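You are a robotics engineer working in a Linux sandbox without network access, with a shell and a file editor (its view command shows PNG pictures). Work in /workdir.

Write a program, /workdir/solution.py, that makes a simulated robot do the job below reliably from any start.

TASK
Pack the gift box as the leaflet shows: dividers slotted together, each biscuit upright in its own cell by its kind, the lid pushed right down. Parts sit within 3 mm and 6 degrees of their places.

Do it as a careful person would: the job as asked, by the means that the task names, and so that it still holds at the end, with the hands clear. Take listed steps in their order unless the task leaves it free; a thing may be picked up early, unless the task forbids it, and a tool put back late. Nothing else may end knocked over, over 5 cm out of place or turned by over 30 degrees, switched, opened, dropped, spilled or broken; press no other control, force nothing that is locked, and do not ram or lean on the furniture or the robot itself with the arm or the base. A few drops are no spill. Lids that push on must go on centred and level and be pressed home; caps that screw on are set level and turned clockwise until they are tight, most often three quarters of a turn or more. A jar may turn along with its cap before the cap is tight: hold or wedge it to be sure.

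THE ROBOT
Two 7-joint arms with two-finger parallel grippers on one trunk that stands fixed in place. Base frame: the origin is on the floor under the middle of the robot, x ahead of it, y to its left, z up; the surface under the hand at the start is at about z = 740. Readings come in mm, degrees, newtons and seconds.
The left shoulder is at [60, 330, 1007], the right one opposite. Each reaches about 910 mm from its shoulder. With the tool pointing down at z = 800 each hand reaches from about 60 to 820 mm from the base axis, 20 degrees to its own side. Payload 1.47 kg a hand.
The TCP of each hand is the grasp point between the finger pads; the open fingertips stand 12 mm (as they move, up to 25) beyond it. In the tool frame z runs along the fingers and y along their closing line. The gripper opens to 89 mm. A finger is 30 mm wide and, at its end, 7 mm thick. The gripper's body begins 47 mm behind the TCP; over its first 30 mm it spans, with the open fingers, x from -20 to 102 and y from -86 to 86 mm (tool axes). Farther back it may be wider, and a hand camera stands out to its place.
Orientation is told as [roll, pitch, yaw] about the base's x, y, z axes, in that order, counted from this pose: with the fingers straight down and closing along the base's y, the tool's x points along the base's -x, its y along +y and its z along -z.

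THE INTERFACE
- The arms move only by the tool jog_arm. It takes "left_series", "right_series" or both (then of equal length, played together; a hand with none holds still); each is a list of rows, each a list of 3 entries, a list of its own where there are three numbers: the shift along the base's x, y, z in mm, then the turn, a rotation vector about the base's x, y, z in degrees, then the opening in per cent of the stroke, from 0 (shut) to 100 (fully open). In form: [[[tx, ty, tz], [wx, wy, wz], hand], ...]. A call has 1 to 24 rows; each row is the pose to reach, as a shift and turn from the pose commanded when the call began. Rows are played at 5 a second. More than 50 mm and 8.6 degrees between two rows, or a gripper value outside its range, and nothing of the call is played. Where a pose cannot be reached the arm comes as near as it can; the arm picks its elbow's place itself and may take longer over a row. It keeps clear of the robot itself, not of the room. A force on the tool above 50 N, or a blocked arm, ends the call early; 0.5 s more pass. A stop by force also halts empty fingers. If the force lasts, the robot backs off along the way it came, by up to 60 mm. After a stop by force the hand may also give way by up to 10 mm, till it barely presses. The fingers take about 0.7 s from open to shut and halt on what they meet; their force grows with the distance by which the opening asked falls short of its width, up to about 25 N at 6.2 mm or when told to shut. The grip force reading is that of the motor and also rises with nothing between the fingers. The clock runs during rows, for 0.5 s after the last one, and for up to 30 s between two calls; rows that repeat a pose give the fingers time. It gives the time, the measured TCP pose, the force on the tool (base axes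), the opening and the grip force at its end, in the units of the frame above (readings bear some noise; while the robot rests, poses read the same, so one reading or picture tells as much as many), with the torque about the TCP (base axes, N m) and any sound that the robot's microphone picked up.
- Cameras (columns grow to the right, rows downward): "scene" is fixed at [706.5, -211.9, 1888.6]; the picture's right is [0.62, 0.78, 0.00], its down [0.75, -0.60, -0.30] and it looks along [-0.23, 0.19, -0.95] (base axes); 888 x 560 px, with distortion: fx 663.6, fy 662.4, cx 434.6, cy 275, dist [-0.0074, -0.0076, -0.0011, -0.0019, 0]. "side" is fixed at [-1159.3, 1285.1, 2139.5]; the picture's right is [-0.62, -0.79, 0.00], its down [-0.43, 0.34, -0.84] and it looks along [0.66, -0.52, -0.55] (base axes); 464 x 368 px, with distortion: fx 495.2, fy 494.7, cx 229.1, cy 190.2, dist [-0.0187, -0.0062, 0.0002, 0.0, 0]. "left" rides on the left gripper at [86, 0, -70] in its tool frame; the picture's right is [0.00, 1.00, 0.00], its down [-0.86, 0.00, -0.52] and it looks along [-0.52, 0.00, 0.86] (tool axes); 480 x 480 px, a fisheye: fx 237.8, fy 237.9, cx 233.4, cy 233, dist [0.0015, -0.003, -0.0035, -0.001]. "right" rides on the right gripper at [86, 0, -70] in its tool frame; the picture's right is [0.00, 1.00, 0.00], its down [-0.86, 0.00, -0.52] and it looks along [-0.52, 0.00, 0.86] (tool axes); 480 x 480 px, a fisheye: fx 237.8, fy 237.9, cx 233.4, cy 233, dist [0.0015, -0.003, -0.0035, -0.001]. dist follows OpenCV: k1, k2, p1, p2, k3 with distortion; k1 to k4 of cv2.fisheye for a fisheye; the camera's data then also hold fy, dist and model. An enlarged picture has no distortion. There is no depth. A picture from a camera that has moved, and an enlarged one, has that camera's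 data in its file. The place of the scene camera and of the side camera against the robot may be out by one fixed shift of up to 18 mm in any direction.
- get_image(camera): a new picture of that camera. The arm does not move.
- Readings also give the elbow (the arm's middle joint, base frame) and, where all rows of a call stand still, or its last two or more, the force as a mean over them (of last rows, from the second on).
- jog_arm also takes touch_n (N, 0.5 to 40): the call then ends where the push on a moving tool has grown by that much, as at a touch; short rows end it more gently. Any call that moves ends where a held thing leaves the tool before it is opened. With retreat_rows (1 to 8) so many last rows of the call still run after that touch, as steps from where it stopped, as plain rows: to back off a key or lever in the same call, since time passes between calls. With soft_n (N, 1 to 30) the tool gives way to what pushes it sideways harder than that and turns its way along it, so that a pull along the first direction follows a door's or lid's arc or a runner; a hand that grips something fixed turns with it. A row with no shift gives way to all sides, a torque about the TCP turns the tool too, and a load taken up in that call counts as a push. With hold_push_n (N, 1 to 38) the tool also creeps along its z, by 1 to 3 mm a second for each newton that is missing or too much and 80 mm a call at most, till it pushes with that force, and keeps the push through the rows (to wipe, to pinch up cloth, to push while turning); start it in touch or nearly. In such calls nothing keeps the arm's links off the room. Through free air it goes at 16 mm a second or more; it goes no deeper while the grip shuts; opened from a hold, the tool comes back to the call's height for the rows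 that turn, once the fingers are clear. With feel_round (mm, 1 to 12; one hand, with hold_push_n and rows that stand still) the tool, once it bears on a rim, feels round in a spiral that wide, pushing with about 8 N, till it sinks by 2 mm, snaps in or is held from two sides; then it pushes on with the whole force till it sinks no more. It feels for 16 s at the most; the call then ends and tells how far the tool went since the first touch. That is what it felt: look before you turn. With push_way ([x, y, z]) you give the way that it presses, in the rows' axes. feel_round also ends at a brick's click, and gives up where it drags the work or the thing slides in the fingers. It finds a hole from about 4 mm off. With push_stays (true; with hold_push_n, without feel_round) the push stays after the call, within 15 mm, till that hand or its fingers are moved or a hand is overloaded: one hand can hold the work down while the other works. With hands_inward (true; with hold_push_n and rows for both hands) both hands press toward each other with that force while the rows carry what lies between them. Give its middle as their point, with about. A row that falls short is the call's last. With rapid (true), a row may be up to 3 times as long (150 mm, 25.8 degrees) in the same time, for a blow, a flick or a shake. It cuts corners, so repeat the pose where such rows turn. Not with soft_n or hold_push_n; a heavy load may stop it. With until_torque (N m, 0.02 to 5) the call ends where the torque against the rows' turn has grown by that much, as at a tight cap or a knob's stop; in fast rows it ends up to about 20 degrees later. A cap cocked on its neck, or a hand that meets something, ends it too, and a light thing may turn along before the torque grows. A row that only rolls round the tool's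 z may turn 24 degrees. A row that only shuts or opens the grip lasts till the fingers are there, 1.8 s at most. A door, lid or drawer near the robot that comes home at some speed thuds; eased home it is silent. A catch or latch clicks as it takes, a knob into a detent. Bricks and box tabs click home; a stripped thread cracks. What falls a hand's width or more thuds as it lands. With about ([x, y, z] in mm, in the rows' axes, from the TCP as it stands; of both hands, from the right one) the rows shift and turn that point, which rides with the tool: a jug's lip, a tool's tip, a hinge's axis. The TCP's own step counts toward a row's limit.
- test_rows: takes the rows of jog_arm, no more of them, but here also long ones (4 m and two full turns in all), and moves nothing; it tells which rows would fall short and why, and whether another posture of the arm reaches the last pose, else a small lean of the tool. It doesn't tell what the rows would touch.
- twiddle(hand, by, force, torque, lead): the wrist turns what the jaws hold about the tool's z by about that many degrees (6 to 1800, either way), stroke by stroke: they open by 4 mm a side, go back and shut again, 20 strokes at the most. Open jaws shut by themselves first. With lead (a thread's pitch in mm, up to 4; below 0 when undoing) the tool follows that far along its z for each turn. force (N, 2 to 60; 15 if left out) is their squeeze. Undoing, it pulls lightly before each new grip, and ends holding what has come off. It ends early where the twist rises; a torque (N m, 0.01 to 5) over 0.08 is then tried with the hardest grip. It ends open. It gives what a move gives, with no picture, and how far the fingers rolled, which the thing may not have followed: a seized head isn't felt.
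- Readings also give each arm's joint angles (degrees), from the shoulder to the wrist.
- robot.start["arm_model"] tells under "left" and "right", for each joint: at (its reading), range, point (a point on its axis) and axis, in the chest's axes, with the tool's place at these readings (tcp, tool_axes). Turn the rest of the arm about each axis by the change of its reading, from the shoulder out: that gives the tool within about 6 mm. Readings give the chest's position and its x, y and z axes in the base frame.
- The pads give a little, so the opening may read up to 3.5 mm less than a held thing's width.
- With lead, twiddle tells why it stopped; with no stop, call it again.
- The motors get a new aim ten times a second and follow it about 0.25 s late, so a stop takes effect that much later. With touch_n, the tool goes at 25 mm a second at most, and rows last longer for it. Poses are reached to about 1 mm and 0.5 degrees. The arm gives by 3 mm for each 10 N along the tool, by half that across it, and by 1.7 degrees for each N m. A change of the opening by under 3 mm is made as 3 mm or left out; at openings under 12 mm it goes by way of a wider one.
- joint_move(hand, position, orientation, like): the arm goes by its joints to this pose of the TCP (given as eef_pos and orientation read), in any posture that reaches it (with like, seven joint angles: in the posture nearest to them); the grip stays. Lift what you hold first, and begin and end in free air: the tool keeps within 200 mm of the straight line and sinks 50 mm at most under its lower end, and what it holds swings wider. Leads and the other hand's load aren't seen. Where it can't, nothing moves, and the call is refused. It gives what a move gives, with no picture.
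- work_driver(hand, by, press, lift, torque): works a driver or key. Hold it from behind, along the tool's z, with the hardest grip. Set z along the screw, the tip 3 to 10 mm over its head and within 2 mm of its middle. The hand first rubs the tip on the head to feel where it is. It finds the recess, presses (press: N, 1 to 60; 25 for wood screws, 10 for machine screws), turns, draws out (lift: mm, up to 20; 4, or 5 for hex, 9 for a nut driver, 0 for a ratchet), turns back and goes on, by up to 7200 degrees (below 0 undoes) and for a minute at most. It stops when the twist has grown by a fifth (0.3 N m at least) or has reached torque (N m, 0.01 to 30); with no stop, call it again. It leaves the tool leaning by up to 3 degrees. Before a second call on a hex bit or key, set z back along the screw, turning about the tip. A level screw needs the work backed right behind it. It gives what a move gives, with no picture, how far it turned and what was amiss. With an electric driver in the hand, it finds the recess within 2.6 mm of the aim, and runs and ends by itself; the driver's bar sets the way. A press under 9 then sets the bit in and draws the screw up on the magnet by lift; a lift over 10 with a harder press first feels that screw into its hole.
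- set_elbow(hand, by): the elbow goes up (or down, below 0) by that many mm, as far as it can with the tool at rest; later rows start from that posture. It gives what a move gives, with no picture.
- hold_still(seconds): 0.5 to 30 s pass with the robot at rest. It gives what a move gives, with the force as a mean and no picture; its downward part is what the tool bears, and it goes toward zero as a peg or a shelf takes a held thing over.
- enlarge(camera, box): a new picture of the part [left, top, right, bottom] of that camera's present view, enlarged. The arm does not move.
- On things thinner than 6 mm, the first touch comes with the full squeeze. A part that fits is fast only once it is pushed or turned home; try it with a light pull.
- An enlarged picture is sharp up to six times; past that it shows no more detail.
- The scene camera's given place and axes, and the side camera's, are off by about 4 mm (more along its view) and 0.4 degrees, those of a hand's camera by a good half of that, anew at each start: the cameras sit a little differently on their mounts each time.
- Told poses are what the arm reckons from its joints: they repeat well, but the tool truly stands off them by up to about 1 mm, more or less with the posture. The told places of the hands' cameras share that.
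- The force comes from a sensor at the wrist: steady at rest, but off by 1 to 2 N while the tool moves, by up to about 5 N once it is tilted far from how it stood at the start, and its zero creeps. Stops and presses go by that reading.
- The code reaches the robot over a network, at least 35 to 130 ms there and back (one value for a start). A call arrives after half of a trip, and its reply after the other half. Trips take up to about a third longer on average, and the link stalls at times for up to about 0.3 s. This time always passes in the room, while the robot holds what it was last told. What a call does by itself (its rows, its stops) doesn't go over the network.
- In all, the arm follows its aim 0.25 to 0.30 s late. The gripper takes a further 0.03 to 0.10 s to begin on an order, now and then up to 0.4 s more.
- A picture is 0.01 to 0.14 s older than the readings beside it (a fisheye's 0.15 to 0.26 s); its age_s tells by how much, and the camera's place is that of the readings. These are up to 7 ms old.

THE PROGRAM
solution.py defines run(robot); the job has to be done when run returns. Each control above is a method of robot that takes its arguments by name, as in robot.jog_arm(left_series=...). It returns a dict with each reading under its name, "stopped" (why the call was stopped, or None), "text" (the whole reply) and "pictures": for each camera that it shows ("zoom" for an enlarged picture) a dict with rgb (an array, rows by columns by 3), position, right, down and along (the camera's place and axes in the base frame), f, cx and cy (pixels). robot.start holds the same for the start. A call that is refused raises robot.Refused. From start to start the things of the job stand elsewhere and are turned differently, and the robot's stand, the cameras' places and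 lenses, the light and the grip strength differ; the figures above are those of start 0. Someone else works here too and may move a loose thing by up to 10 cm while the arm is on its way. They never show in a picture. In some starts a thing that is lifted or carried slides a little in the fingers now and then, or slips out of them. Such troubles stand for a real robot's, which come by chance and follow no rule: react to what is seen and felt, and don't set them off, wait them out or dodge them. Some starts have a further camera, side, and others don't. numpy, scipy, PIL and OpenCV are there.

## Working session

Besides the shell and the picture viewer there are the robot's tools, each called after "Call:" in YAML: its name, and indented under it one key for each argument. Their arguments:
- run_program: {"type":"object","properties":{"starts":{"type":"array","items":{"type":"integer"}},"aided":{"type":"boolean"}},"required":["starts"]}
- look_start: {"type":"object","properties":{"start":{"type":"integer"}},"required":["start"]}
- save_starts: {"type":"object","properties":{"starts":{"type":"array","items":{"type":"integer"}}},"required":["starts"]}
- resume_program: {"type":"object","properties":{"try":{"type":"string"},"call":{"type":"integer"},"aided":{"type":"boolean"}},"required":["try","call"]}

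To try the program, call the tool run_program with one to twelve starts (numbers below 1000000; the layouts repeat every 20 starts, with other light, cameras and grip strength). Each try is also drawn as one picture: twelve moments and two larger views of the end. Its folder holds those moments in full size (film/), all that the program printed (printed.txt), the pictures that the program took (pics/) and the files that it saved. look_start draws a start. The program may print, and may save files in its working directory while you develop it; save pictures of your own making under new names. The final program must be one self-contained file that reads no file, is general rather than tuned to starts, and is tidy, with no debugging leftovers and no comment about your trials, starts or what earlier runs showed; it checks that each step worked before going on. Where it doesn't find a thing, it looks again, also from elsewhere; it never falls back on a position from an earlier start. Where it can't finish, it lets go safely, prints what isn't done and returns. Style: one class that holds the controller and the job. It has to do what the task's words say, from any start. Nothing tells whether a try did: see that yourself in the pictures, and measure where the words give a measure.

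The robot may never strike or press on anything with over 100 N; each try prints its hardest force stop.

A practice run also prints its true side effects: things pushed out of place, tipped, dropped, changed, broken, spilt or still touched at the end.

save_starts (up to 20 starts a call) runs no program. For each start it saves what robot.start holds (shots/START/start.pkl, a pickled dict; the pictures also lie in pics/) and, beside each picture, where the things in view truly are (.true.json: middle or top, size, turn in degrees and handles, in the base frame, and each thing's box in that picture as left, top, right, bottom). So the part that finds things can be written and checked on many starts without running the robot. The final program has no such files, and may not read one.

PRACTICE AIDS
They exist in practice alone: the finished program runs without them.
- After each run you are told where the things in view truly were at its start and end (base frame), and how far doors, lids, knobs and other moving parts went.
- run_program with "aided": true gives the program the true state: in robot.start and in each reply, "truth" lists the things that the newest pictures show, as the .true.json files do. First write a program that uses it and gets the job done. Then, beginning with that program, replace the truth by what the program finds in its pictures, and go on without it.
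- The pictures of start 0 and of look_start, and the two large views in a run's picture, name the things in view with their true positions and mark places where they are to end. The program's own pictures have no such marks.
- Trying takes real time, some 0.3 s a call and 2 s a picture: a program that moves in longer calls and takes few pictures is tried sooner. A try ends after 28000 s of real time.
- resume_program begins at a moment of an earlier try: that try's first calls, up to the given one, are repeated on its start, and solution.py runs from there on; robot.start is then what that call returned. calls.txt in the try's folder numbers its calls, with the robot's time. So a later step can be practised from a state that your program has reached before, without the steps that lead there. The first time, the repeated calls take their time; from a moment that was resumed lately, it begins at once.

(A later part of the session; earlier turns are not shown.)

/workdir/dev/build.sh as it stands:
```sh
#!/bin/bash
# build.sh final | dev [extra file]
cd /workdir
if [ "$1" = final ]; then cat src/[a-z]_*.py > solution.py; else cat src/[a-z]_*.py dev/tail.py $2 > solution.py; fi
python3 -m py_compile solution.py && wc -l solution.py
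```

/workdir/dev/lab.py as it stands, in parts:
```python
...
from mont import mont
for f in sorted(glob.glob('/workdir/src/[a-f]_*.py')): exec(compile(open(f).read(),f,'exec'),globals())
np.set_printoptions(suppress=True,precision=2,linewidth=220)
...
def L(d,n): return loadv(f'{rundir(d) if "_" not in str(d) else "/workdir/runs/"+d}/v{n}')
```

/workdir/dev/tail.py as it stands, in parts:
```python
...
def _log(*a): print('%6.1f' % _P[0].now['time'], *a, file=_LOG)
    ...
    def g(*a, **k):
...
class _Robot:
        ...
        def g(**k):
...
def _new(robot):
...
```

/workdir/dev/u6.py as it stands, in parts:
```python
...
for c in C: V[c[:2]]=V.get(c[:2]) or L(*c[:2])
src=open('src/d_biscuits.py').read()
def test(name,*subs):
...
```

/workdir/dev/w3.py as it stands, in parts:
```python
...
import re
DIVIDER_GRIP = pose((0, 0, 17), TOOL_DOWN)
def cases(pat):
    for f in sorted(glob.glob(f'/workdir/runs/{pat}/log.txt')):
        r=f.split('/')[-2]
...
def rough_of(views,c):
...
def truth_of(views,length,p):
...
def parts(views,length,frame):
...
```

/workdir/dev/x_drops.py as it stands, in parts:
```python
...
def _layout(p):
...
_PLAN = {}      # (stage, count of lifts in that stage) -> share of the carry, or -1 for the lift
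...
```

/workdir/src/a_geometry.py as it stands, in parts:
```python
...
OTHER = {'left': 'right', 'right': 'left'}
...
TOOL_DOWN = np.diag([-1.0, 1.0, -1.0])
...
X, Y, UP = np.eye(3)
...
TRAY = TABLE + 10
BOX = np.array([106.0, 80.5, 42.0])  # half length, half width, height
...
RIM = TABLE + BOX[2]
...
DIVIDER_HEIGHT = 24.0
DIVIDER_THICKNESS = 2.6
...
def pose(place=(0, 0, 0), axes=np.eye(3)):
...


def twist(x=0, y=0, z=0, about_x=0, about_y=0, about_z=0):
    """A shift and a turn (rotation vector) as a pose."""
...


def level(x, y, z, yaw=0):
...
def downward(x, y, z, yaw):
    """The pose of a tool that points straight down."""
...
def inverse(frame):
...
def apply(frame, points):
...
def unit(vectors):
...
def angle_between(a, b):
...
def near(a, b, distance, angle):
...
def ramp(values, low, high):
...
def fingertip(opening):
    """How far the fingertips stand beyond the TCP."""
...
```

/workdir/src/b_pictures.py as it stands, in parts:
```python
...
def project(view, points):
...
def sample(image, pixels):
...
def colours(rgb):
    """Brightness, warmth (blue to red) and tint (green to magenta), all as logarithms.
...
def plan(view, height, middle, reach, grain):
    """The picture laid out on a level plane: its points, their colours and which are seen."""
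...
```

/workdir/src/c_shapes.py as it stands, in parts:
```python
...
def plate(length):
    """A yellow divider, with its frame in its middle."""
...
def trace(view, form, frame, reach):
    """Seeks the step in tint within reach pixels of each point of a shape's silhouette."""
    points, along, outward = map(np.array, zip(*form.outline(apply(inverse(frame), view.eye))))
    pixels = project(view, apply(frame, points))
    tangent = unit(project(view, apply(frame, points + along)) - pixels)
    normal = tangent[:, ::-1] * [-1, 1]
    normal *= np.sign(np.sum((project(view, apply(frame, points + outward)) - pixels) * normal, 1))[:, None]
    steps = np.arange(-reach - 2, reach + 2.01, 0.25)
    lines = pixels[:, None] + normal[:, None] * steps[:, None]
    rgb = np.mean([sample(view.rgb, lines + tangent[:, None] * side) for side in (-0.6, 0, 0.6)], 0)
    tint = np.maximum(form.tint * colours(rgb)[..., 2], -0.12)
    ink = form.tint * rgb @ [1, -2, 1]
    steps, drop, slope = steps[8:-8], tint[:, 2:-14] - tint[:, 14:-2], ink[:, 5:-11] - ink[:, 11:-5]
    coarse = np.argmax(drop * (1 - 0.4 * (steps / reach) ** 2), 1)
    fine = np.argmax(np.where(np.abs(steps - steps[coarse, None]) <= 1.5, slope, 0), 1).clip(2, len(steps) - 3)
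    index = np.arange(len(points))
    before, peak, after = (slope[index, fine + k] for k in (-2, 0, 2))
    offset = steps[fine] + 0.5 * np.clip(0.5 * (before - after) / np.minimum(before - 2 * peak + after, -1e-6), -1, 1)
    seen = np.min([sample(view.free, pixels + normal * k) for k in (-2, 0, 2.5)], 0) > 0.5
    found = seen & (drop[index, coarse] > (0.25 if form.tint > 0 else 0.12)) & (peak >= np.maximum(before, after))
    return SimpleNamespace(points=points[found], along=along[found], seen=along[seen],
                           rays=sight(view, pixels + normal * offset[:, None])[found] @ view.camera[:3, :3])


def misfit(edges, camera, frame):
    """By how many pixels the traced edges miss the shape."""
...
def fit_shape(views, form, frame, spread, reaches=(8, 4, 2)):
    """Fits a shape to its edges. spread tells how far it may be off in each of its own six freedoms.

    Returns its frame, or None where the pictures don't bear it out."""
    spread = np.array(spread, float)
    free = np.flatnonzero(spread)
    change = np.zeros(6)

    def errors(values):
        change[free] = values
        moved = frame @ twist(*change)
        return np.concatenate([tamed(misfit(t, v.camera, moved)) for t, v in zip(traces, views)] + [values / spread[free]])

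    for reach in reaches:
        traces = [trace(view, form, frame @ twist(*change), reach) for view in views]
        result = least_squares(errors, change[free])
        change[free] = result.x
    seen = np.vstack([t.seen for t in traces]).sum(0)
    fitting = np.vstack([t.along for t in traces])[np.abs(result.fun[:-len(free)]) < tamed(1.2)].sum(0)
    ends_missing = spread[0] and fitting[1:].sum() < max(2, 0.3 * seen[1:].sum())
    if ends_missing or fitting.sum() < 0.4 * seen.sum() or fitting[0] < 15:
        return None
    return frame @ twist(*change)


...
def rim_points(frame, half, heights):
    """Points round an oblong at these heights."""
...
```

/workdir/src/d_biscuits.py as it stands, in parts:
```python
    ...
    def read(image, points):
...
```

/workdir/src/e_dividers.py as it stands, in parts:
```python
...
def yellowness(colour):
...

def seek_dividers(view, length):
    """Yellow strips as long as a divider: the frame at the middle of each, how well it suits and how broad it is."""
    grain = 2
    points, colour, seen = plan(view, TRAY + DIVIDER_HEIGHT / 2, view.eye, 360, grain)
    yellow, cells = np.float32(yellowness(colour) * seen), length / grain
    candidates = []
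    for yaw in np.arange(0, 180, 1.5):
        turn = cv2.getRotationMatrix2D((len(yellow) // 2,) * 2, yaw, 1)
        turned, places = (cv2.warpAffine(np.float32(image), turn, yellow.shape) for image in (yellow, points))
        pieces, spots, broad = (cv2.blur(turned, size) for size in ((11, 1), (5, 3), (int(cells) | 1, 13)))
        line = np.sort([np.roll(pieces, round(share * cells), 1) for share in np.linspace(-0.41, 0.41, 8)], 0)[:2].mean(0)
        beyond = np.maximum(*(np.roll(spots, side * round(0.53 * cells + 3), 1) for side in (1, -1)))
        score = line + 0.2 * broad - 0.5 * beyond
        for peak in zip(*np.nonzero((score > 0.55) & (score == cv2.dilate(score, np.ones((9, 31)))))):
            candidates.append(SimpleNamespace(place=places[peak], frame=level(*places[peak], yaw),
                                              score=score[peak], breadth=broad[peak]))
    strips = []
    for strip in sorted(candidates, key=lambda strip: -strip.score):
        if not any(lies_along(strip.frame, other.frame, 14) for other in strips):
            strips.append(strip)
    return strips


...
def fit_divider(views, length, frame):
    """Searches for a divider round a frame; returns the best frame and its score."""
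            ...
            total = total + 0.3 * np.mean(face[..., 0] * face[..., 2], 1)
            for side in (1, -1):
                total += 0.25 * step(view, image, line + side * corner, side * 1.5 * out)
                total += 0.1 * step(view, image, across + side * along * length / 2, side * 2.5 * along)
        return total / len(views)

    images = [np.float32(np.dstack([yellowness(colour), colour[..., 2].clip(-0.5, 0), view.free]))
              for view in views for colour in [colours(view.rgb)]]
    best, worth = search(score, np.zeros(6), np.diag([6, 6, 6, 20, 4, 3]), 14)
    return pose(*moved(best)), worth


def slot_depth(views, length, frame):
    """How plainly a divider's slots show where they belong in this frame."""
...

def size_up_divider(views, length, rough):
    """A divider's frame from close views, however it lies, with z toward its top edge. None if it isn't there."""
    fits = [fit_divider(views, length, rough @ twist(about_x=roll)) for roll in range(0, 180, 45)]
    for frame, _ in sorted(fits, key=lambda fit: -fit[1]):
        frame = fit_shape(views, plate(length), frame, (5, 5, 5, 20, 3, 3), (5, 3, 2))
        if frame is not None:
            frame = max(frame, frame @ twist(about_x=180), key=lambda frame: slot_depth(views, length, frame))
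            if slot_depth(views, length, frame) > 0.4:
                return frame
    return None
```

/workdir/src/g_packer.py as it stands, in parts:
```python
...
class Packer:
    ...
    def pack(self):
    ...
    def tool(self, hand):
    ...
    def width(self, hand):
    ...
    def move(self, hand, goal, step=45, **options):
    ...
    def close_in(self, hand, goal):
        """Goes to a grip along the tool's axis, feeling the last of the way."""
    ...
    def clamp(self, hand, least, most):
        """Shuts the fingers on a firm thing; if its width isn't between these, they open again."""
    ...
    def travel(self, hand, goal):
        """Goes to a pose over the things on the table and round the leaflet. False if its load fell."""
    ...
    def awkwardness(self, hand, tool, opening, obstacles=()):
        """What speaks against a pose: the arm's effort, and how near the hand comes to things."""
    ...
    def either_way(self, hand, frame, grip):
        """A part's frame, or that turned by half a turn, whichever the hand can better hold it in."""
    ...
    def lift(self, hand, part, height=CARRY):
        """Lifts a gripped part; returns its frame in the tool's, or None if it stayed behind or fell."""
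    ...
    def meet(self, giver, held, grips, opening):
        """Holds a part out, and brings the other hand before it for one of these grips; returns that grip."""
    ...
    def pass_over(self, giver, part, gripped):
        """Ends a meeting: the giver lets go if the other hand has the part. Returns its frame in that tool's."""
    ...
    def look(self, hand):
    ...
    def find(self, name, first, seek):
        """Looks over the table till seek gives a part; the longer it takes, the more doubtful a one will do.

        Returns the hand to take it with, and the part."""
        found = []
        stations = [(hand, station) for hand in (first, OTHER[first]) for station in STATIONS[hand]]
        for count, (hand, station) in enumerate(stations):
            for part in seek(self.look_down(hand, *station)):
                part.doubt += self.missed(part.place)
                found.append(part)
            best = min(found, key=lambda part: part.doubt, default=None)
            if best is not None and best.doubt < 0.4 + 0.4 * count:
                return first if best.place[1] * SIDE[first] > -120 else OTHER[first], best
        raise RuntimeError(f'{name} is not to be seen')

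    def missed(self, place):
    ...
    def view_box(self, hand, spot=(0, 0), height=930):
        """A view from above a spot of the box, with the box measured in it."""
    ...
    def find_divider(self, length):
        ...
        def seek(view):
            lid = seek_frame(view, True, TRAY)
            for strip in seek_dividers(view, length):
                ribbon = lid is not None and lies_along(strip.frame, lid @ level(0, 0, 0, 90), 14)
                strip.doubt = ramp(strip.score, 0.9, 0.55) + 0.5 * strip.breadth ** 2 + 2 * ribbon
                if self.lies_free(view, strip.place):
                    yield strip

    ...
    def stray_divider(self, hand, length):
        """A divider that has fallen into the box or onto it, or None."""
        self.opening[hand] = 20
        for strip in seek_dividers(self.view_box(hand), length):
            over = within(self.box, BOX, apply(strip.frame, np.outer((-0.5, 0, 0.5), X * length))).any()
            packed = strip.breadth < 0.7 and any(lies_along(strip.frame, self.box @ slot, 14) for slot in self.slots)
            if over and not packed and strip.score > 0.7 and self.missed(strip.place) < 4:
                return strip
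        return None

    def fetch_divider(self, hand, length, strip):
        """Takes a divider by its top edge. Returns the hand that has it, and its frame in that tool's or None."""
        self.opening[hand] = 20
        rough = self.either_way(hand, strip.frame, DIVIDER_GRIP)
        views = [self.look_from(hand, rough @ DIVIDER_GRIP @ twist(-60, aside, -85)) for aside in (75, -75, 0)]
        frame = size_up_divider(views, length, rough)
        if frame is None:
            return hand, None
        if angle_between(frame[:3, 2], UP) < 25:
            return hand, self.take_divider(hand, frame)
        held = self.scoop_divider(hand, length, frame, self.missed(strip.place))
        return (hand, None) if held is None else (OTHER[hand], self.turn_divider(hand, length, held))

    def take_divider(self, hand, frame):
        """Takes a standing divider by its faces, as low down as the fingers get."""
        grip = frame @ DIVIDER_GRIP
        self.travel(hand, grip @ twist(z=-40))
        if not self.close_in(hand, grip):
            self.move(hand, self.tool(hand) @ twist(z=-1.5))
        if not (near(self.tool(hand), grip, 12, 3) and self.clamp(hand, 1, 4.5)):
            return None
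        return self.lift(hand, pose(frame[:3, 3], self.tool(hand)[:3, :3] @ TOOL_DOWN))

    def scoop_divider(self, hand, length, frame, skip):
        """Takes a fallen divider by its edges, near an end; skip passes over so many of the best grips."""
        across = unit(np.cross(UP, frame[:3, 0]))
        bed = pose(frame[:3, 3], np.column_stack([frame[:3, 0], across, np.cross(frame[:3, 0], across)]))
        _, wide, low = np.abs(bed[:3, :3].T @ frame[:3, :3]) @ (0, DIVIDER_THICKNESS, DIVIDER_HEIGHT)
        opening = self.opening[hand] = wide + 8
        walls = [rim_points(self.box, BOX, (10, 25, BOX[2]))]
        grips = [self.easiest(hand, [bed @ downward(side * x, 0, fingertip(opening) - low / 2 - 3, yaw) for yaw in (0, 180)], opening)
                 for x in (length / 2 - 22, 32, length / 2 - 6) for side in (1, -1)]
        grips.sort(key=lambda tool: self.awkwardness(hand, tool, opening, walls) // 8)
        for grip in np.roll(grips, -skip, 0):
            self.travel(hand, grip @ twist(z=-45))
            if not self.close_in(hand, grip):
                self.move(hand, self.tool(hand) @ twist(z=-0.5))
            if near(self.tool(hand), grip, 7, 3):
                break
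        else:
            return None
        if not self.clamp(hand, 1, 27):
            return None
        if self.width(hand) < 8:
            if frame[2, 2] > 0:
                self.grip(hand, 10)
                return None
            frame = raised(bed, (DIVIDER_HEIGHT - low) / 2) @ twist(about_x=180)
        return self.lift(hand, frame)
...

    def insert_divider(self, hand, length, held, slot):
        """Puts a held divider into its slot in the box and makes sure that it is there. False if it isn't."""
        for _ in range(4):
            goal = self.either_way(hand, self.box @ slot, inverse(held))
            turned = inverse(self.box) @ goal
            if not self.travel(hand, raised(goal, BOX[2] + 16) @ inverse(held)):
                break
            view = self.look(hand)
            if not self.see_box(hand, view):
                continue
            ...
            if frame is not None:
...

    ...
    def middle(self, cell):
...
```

```bash
cd /workdir && cat > dev/ed.py <<'E'
def sub(f,a,b):
    f='/workdir/src/'+{'a':'a_geometry','b':'b_pictures','c':'c_shapes','d':'d_biscuits','e':'e_dividers','g':'g_packer'}.get(f,f)+'.py'
    s=open(f).read(); assert s.count(a)==1,(f,a,s.count(a)); open(f,'w').write(s.replace(a,b))
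def between(f,a,b,new):
    f='/workdir/src/'+{'a':'a_geometry','b':'b_pictures','c':'c_shapes','d':'d_biscuits','e':'e_dividers','g':'g_packer'}.get(f,f)+'.py'
    s=open(f).read(); assert s.count(a)==1,(a,s.count(a)); i=s.index(a); j=len(s) if b is None else s.index(b,i+1); open(f,'w').write(s[:i]+new+s[j:])
E
cp -r src /tmp/src_v4 && python3 - <<'E'
exec(open('/workdir/dev/ed.py').read())
sub('c',"    return SimpleNamespace(points=points[found], along=along[found], seen=along[seen],\n","    return SimpleNamespace(points=points[found], along=along[found], seen=points[seen], seen_along=along[seen],\n")
sub('c',"seen = np.vstack([t.seen for t in traces]).sum(0)","seen = np.vstack([t.seen_along for t in traces]).sum(0)")
sub('e',"def seek_dividers(view, length):","def seek_dividers(view, length, height=TRAY + DIVIDER_HEIGHT / 2):")
sub('e',"plan(view, TRAY + DIVIDER_HEIGHT / 2, view.eye, 360, grain)","plan(view, height, view.eye, 360, grain)")
sub('e',"np.diag([6, 6, 6, 20, 4, 3])","np.diag([9, 6, 6, 20, 4, 3])")
between('e','def size_up_divider',None,'''def shows_whole(views, length, frame):
    """Whether a divider's edges show in each sixth of its length."""
    traces = [trace(view, plate(length), frame, 2) for view in views]
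    fitting = [t.points[np.abs(misfit(t, v.camera, frame)) < 1.2] for t, v in zip(traces, views)]
    fitting, seen = (np.histogram(np.vstack(points)[:, 0], 6, (-length / 2, length / 2))[0]
                     for points in (fitting, [t.seen for t in traces]))
    return np.all(fitting >= 0.25 * seen + 2)


def settle_divider(views, length, frame):
    return fit_shape(views, plate(length), frame, (5, 5, 5, 20, 3, 3), (5, 3, 2))


def size_up_divider(views, length, rough):
    """A divider's frame from close views, however it lies, with z toward its top edge. None if it isn't there."""
    fits = [fit_divider(views, length, rough @ twist(about_x=roll)) for roll in range(0, 180, 45)]
    for frame, _ in sorted(fits, key=lambda fit: -fit[1]):
        frame = settle_divider(views, length, frame)
        if frame is not None and shows_whole(views, length, frame):
            frame = max(frame, frame @ twist(about_x=180), key=lambda frame: slot_depth(views, length, frame))
            if slot_depth(views, length, frame) > 0.4:
                return frame
    return None


def crowding(views, tool, width, opening):
    """The share of the fingers' room, beside a divider this wide, that looks yellow or magenta in all views."""
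    aside = np.outer((1, -1), np.arange(width / 2 + 3, opening / 2 + 10, 1.5)).ravel()
    points = apply(tool, list(product(range(-17, 18, 5), aside, fingertip(opening) - np.arange(0, 22, 4))))
    taken = 1
    for view in views:
        pixels = project(view, points)
        colour = colours(sample(view.rgb, pixels))
        taken = np.minimum(taken, yellowness(colour) + ramp(colour[:, 2], 0.25, 0.5) + 1 - sample(view.free, pixels))
    return taken.mean()
''')
sub('g',"DIVIDER_GRIP = pose((0, 0, 17), TOOL_DOWN)\n","DIVIDER_GRIP = pose((0, 0, 17), TOOL_DOWN)\nEDGES_GRIP = twist(about_x=90) @ pose((0, 0, 16), TOOL_DOWN)\n")
sub('g',"part.doubt += self.missed(part.place)","part.doubt += self.missed(part.place) / 2")
sub('g',"strip.doubt = ramp(strip.score, 0.9, 0.55) + 0.5","strip.doubt = 1.5 * ramp(strip.score, 0.9, 0.55) + 0.5")
sub('g',"for strip in seek_dividers(self.view_box(hand), length):","for strip in seek_dividers(self.view_box(hand), length, RIM - 10):")
between('g',"        if angle_between(frame[:3, 2], UP) < 25:","    def insert_divider",'''        if angle_between(frame[:3, 2], UP) < 25:
            return hand, self.take_divider(hand, views, frame, self.missed(strip.place) // 2)
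        held = self.scoop_divider(hand, views, length, frame, self.missed(strip.place))
        if held is not None and held[2, 2] < -0.5:
            hand, held = OTHER[hand], self.turn_divider(hand, length, held, EDGES_GRIP, DIVIDER_HEIGHT)
        if held is not None:
            hand, held = OTHER[hand], self.turn_divider(hand, length, held, DIVIDER_GRIP, DIVIDER_THICKNESS)
        return hand, held

    def reach_divider(self, hand, views, grips, width, skip):
        """Goes to the best of these grips that the fingers get down to; skip passes over so many. False if to none."""
        opening, walls = self.opening[hand], [rim_points(self.box, BOX, (10, 25, BOX[2]))]
        costs = [4 * rank + self.awkwardness(hand, grip, opening, walls) + 250 * crowding(views, grip, width, opening)
                 for rank, grip in enumerate(grips)]
        for index in np.roll(np.argsort(costs), -skip):
            self.travel(hand, grips[index] @ twist(z=-45))
            if not self.close_in(hand, grips[index]):
                self.move(hand, self.tool(hand) @ twist(z=-0.7))
            if near(self.tool(hand), grips[index], 7 if width > 8 else 11, 3):
                return True
        return False

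    def take_divider(self, hand, views, frame, skip):
        """Takes a standing divider by its faces, if possible in the middle."""
        grips = [self.either_way(hand, frame @ level(x, 0, 0), DIVIDER_GRIP) @ DIVIDER_GRIP for x in (0, 51, -51)]
        if not (self.reach_divider(hand, views, grips, DIVIDER_THICKNESS, skip) and self.clamp(hand, 1, 3.7)):
            return None
        return self.lift(hand, pose(frame[:3, 3], self.tool(hand)[:3, :3] @ TOOL_DOWN))

    def scoop_divider(self, hand, views, length, frame, skip):
        """Takes a fallen divider by its edges, off its middle. One that leans may stand up between the fingers."""
        across = unit(np.cross(UP, frame[:3, 0]))
        bed = pose(frame[:3, 3], np.column_stack([frame[:3, 0], across, np.cross(frame[:3, 0], across)]))
        _, wide, low = np.abs(bed[:3, :3].T @ frame[:3, :3]) @ (0, DIVIDER_THICKNESS, DIVIDER_HEIGHT)
        self.opening[hand] = wide + 8
        grip = downward(0, 0, fingertip(wide + 8) - low / 2 - 3, 0)
        grips = [self.either_way(hand, bed @ level(side * x, 0, 0), grip) @ grip
                 for x in (length / 2 - 22, 32, length / 2 - 6) for side in (1, -1)]
        if not (self.reach_divider(hand, views, grips, wide, skip) and self.clamp(hand, 1, 27)):
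            return None
        if self.width(hand) < 3.7 and abs(frame[2, 2]) > 0.2:
            frame = bed @ twist(0, 0, (DIVIDER_HEIGHT - low) / 2, 0 if frame[2, 2] > 0 else 180)
        elif self.width(hand) < 15:
            self.grip(hand, self.width(hand) + 8)
            return None
        return self.lift(hand, frame)

    def turn_divider(self, giver, length, held, grip, width):
        """The other hand takes over a divider with this grip, of this width; returns its frame in that tool's, or None."""
        taker = OTHER[giver]
        grips = [level(x, 0, 0) @ grip @ twist(about_z=turn) for x in (0, 51, -51) for turn in (0, 180)]
        grip = self.meet(giver, held, grips, width + 17)
        part, gripped = self.tool(giver) @ held, False
        if grip is not None:
            views = []
            for aside in (55, -55, 0):
                self.move(taker, part @ grip @ twist(-40, aside, -85))
                views.append(self.look(taker))
            seen = settle_divider(views, length, fit_divider(views, length, part)[0])
            if seen is not None and near(seen, part, 20, 40):
                part = seen
                gripped = (self.move(taker, part @ grip @ twist(z=-45)) and self.close_in(taker, part @ grip)
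                           and self.clamp(taker, 0.6 * width, width + 1.5))
        return self.pass_over(giver, part, gripped)

''')
E
cat > dev/w4.py <<'E'
exec(open('/workdir/dev/w3.py').read().split("if __name__")[0])
for r,ns,length,c,res in cases(sys.argv[1]):
    if (r[-3:],ns[0]) not in eval(sys.argv[2]): continue
    views=[L(r,n) for n in ns]; rough=rough_of(views,c)
    f=settle_divider(views,length,fit_divider(views,length,rough)[0]) if c[2]>900 else size_up_divider(views,length,rough)
    if f is None: print(r[-3:],ns[0],None); continue
    t=truth_of(views,length,f[:3,3]); o=''
    if c[2]<900:
        across = unit(np.cross(UP, f[:3, 0])); bed = pose(f[:3, 3], np.column_stack([f[:3, 0], across, np.cross(f[:3, 0], across)]))
        _, wide, low = np.abs(bed[:3, :3].T @ f[:3, :3]) @ (0, DIVIDER_THICKNESS, DIVIDER_HEIGHT)
        if f[2,2]>0.9: G=[(x,f@level(x,0,0)@DIVIDER_GRIP,2.6,20) for x in (0,51,-51)]
        else: G=[(s*x,bed@downward(s*x,0,fingertip(wide+8)-low/2-3,0),wide,wide+8) for x in (length/2-22,32,length/2-6) for s in (1,-1)]
        o=' '.join('y%d:%.0f'%(g[1,3],250*crowding(views,g,w,op)) for x,g,w,op in G)
    print(r[-3:],ns[0],'err %.1f'%np.linalg.norm(f[:3,3]-t['centre']),'t%.0f'%angle_between(f[:3,2],UP),o,flush=True)
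E
python3 dev/w4.py '023_start10[0-3]' "[('100',29),('100',39),('100',43),('100',47),('101',32),('101',39),('101',47),('101',53),('102',17),('102',23),('102',38),('102',46),('102',53),('102',61),('103',24),('103',43),('103',54)]" > /tmp/a.txt & python3 dev/w4.py '023_start1[01][0-9]' "[('105',28),('105',35),('106',33),('107',34),('107',37),('108',22),('108',26),('108',29),('109',23),('109',46),('109',49),('110',28),('110',46),('110',55),('110',68),('111',41),('111',44)]" > /tmp/b.txt; wait; cat /tmp/a.txt /tmp/b.txt
```

```text
100 29 err 1.2 t2 y-252:0 y-303:0 y-201:0
100 39 err 1.1 t35 y-82:0 y15:7 y-62:34 y-4:17 y-96:3 y29:49
100 43 None
100 47 err 0.7 t8 y-31:0 y-77:0 y13:8
101 32 None
101 39 None
101 47 err 2.0 t0 y-217:0 y-268:0 y-166:0
101 53 err 1.6 t1 y-212:0 y-263:1 y-161:0
102 17 err 0.6 t0 y-233:0 y-284:1 y-182:0
102 23 None
102 38 err 1.1 t58 y-215:6 y-61:0 y-169:74 y-107:0 y-230:4 y-45:9
102 46 None
102 53 None
102 61 None
103 24 err 1.1 t95 y-209:28 y-104:0 y-177:0 y-135:29 y-220:84 y-93:1
103 43 err 0.7 t44 
103 54 err 0.7 t45 
105 28 err 0.8 t92 y30:16 y30:34 y30:27 y30:6 y30:109 y30:47
105 35 err 1.2 t46 
106 33 err 0.6 t13 y28:0 y34:30 y23:0
107 34 err 0.8 t91 y-196:11 y-89:27 y-174:40 y-111:9 y-212:32 y-73:26
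107 37 err 1.0 t45 
108 22 err 1.6 t94 y-44:0 y109:158 y1:17 y63:20 y-60:9 y124:234
108 26 err 1.6 t93 y-45:0 y109:37 y1:39 y62:19 y-60:40 y124:45
108 29 err 1.0 t44 
109 23 err 3.7 t3 y-190:1 y-241:1 y-139:0
109 46 err 1.0 t92 y19:63 y-1:51 y15:37 y2:45 y22:133 y-4:77
109 49 err 2.4 t44 
110 28 err 4.0 t1 y-297:0 y-348:1 y-246:0
110 46 err 1.1 t51 y-283:0 y-175:0 y-261:5 y-197:0 y-299:0 y-159:0
110 55 err 0.8 t1 y-306:19 y-356:2 y-255:25
110 68 err 2.5 t7 y-304:12 y-355:8 y-253:13
111 41 err 1.4 t127 y-330:0 y-221:0 y-307:0 y-243:0 y-346:0 y-205:0
111 44 err 2.7 t89 
```

```bash
cd /workdir && python3 - <<'E'
exec(open('/workdir/dev/ed.py').read())
between('e','def crowding','    taken = 1','''def crowding(views, frame, tool, opening):
    """The share of the fingers' room, round a divider, that looks yellow or magenta in all views."""
    aside = np.arange(-10 - opening / 2, 10 + opening / 2, 1.5)
    points = apply(tool, list(product(range(-17, 18, 5), aside, fingertip(opening) - np.arange(0, 22, 3))))
    points = points[np.any(np.abs(apply(inverse(frame), points))[:, 1:] > (4.5, DIVIDER_HEIGHT / 2 + 3), 1)]
''')
sub('g',"def reach_divider(self, hand, views, grips, width, skip):","def reach_divider(self, hand, views, frame, grips, skip):")
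sub('g',"250 * crowding(views, grip, width, opening)","300 * crowding(views, frame, grip, opening)")
sub('g',"7 if width > 8 else 11, 3","7 + 4 * abs(frame[2, 2]), 3")
sub('g',"self.reach_divider(hand, views, grips, DIVIDER_THICKNESS, skip)","self.reach_divider(hand, views, frame, grips, skip)")
sub('g',"self.reach_divider(hand, views, grips, wide, skip)","self.reach_divider(hand, views, frame, grips, skip)")
E
sed -i 's/250\*crowding(views,g,w,op)/300*crowding(views,f,g,op)/' dev/w4.py
python3 dev/w4.py '023_start10[0-3]' "[('100',29),('100',39),('102',17),('102',38),('103',24)]" > /tmp/a.txt & python3 dev/w4.py '023_start1[01][0-9]' "[('105',28),('106',33),('107',34),('110',46),('110',55),('111',41)]" > /tmp/b.txt; wait; cat /tmp/a.txt /tmp/b.txt; python3 - <<'E'
exec(open('/workdir/dev/w3.py').read().split("if __name__")[0])
for r,ns,length,c,res in cases('023_start102'):
    if ns[0]!=46: continue
    views=[L(r,n) for n in ns]; rough=rough_of(views,c)
    for roll in range(0,180,45):
        f,sc=fit_divider(views,length,rough@twist(about_x=roll)); g=settle_divider(views,length,f)
        print(f[:3,3],round(sc,2),g is not None and (g[:3,3],parts(views,length,g),shows_whole(views,length,g),slot_depth(views,length,g)))
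E
```

```text
100 29 err 1.2 t2 y-252:0 y-303:0 y-201:0
100 39 err 1.1 t35 y-82:5 y15:16 y-62:40 y-4:37 y-96:6 y29:75
102 17 err 0.6 t0 y-233:0 y-284:0 y-182:0
102 38 err 1.1 t58 y-215:79 y-61:60 y-169:146 y-107:56 y-230:56 y-45:57
103 24 err 1.1 t95 y-209:71 y-104:81 y-177:83 y-135:104 y-220:97 y-93:56
105 28 err 0.8 t92 y30:22 y30:95 y30:21 y30:64 y30:138 y30:87
106 33 err 0.6 t13 y28:1 y34:40 y23:0
107 34 err 0.8 t91 y-196:45 y-89:105 y-174:57 y-111:72 y-212:50 y-73:85
110 46 err 1.1 t51 y-283:66 y-175:41 y-261:75 y-197:37 y-299:50 y-159:32
110 55 err 0.8 t1 y-306:19 y-356:1 y-255:22
111 41 err 1.4 t127 y-330:44 y-221:45 y-307:41 y-243:40 y-346:28 y-205:34
[ 371.59 -148.58  760.26] 0.71 False
[ 371.93 -150.39  760.34] 0.71 False
[ 374.09 -139.77  752.02] 0.54 False
[ 369.84 -142.01  760.03] 0.72 False
```

```bash
cd /workdir && python3 - <<'E'
exec(open('/workdir/dev/ed.py').read())
between('e','def crowding','    taken = 1','''def crowding(views, tool, width, opening):
    """The share of the fingers' room, beside a divider this wide, that looks yellow or magenta in all views."""
    aside = np.outer((1, -1), np.arange(width / 2 + 2.5, opening / 2 + 10, 1.5)).ravel()
    points = apply(tool, list(product(range(-17, 18, 5), aside, fingertip(opening) - np.arange(0, 22, 4))))
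''')
sub('g',"def reach_divider(self, hand, views, frame, grips, skip):","def reach_divider(self, hand, views, grips, width, skip):")
sub('g',"300 * crowding(views, frame, grip, opening)","250 * crowding(views, grip, width, opening)")
sub('g',"7 + 4 * abs(frame[2, 2]), 3","7 if width > 8 else 11, 3")
sub('g',"self.reach_divider(hand, views, frame, grips, skip) and self.clamp(hand, 1, 3.7)","self.reach_divider(hand, views, grips, DIVIDER_THICKNESS, skip) and self.clamp(hand, 1, 3.7)")
sub('g',"self.reach_divider(hand, views, frame, grips, skip)","self.reach_divider(hand, views, grips, wide, skip)")
sub('c',"max(2, 0.3 * seen[1:].sum())","max(2, 0.2 * seen[1:].sum())")
E
cat > dev/p_bis.py <<'E'
def run(robot):
    p = _new(robot); n = _layout(p); _log('LAYOUT', n)
    plans = {0: {2: -0.5, 6: 0.8}, 1: {5: 0.3, 9: 1.0}, 3: {3: 0.6, 11: 0.85}, 4: {1: 0.9, 7: -0.8}, 8: {6: 0.5, 12: 0.7}, 12: {4: 0.75, 10: 0.95}}
    for c, share in plans.get(n, {}).items(): _PLAN['biscuits', c] = share
    lids = {0: -0.5, 1: 0.5, 3: 1.0, 4: 0.8, 8: 0.25}
    if n in lids: _PLAN['lid', 1] = lids[n]
    p.pack()
E
cat dev/x_drops.py dev/p_bis.py > /tmp/extra.py && dev/build.sh dev /tmp/extra.py && python3 dev/names.py | grep -v "unused local"
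```

```text
1583 solution.py
unused _sys
unused _LAST
longest line 283
```

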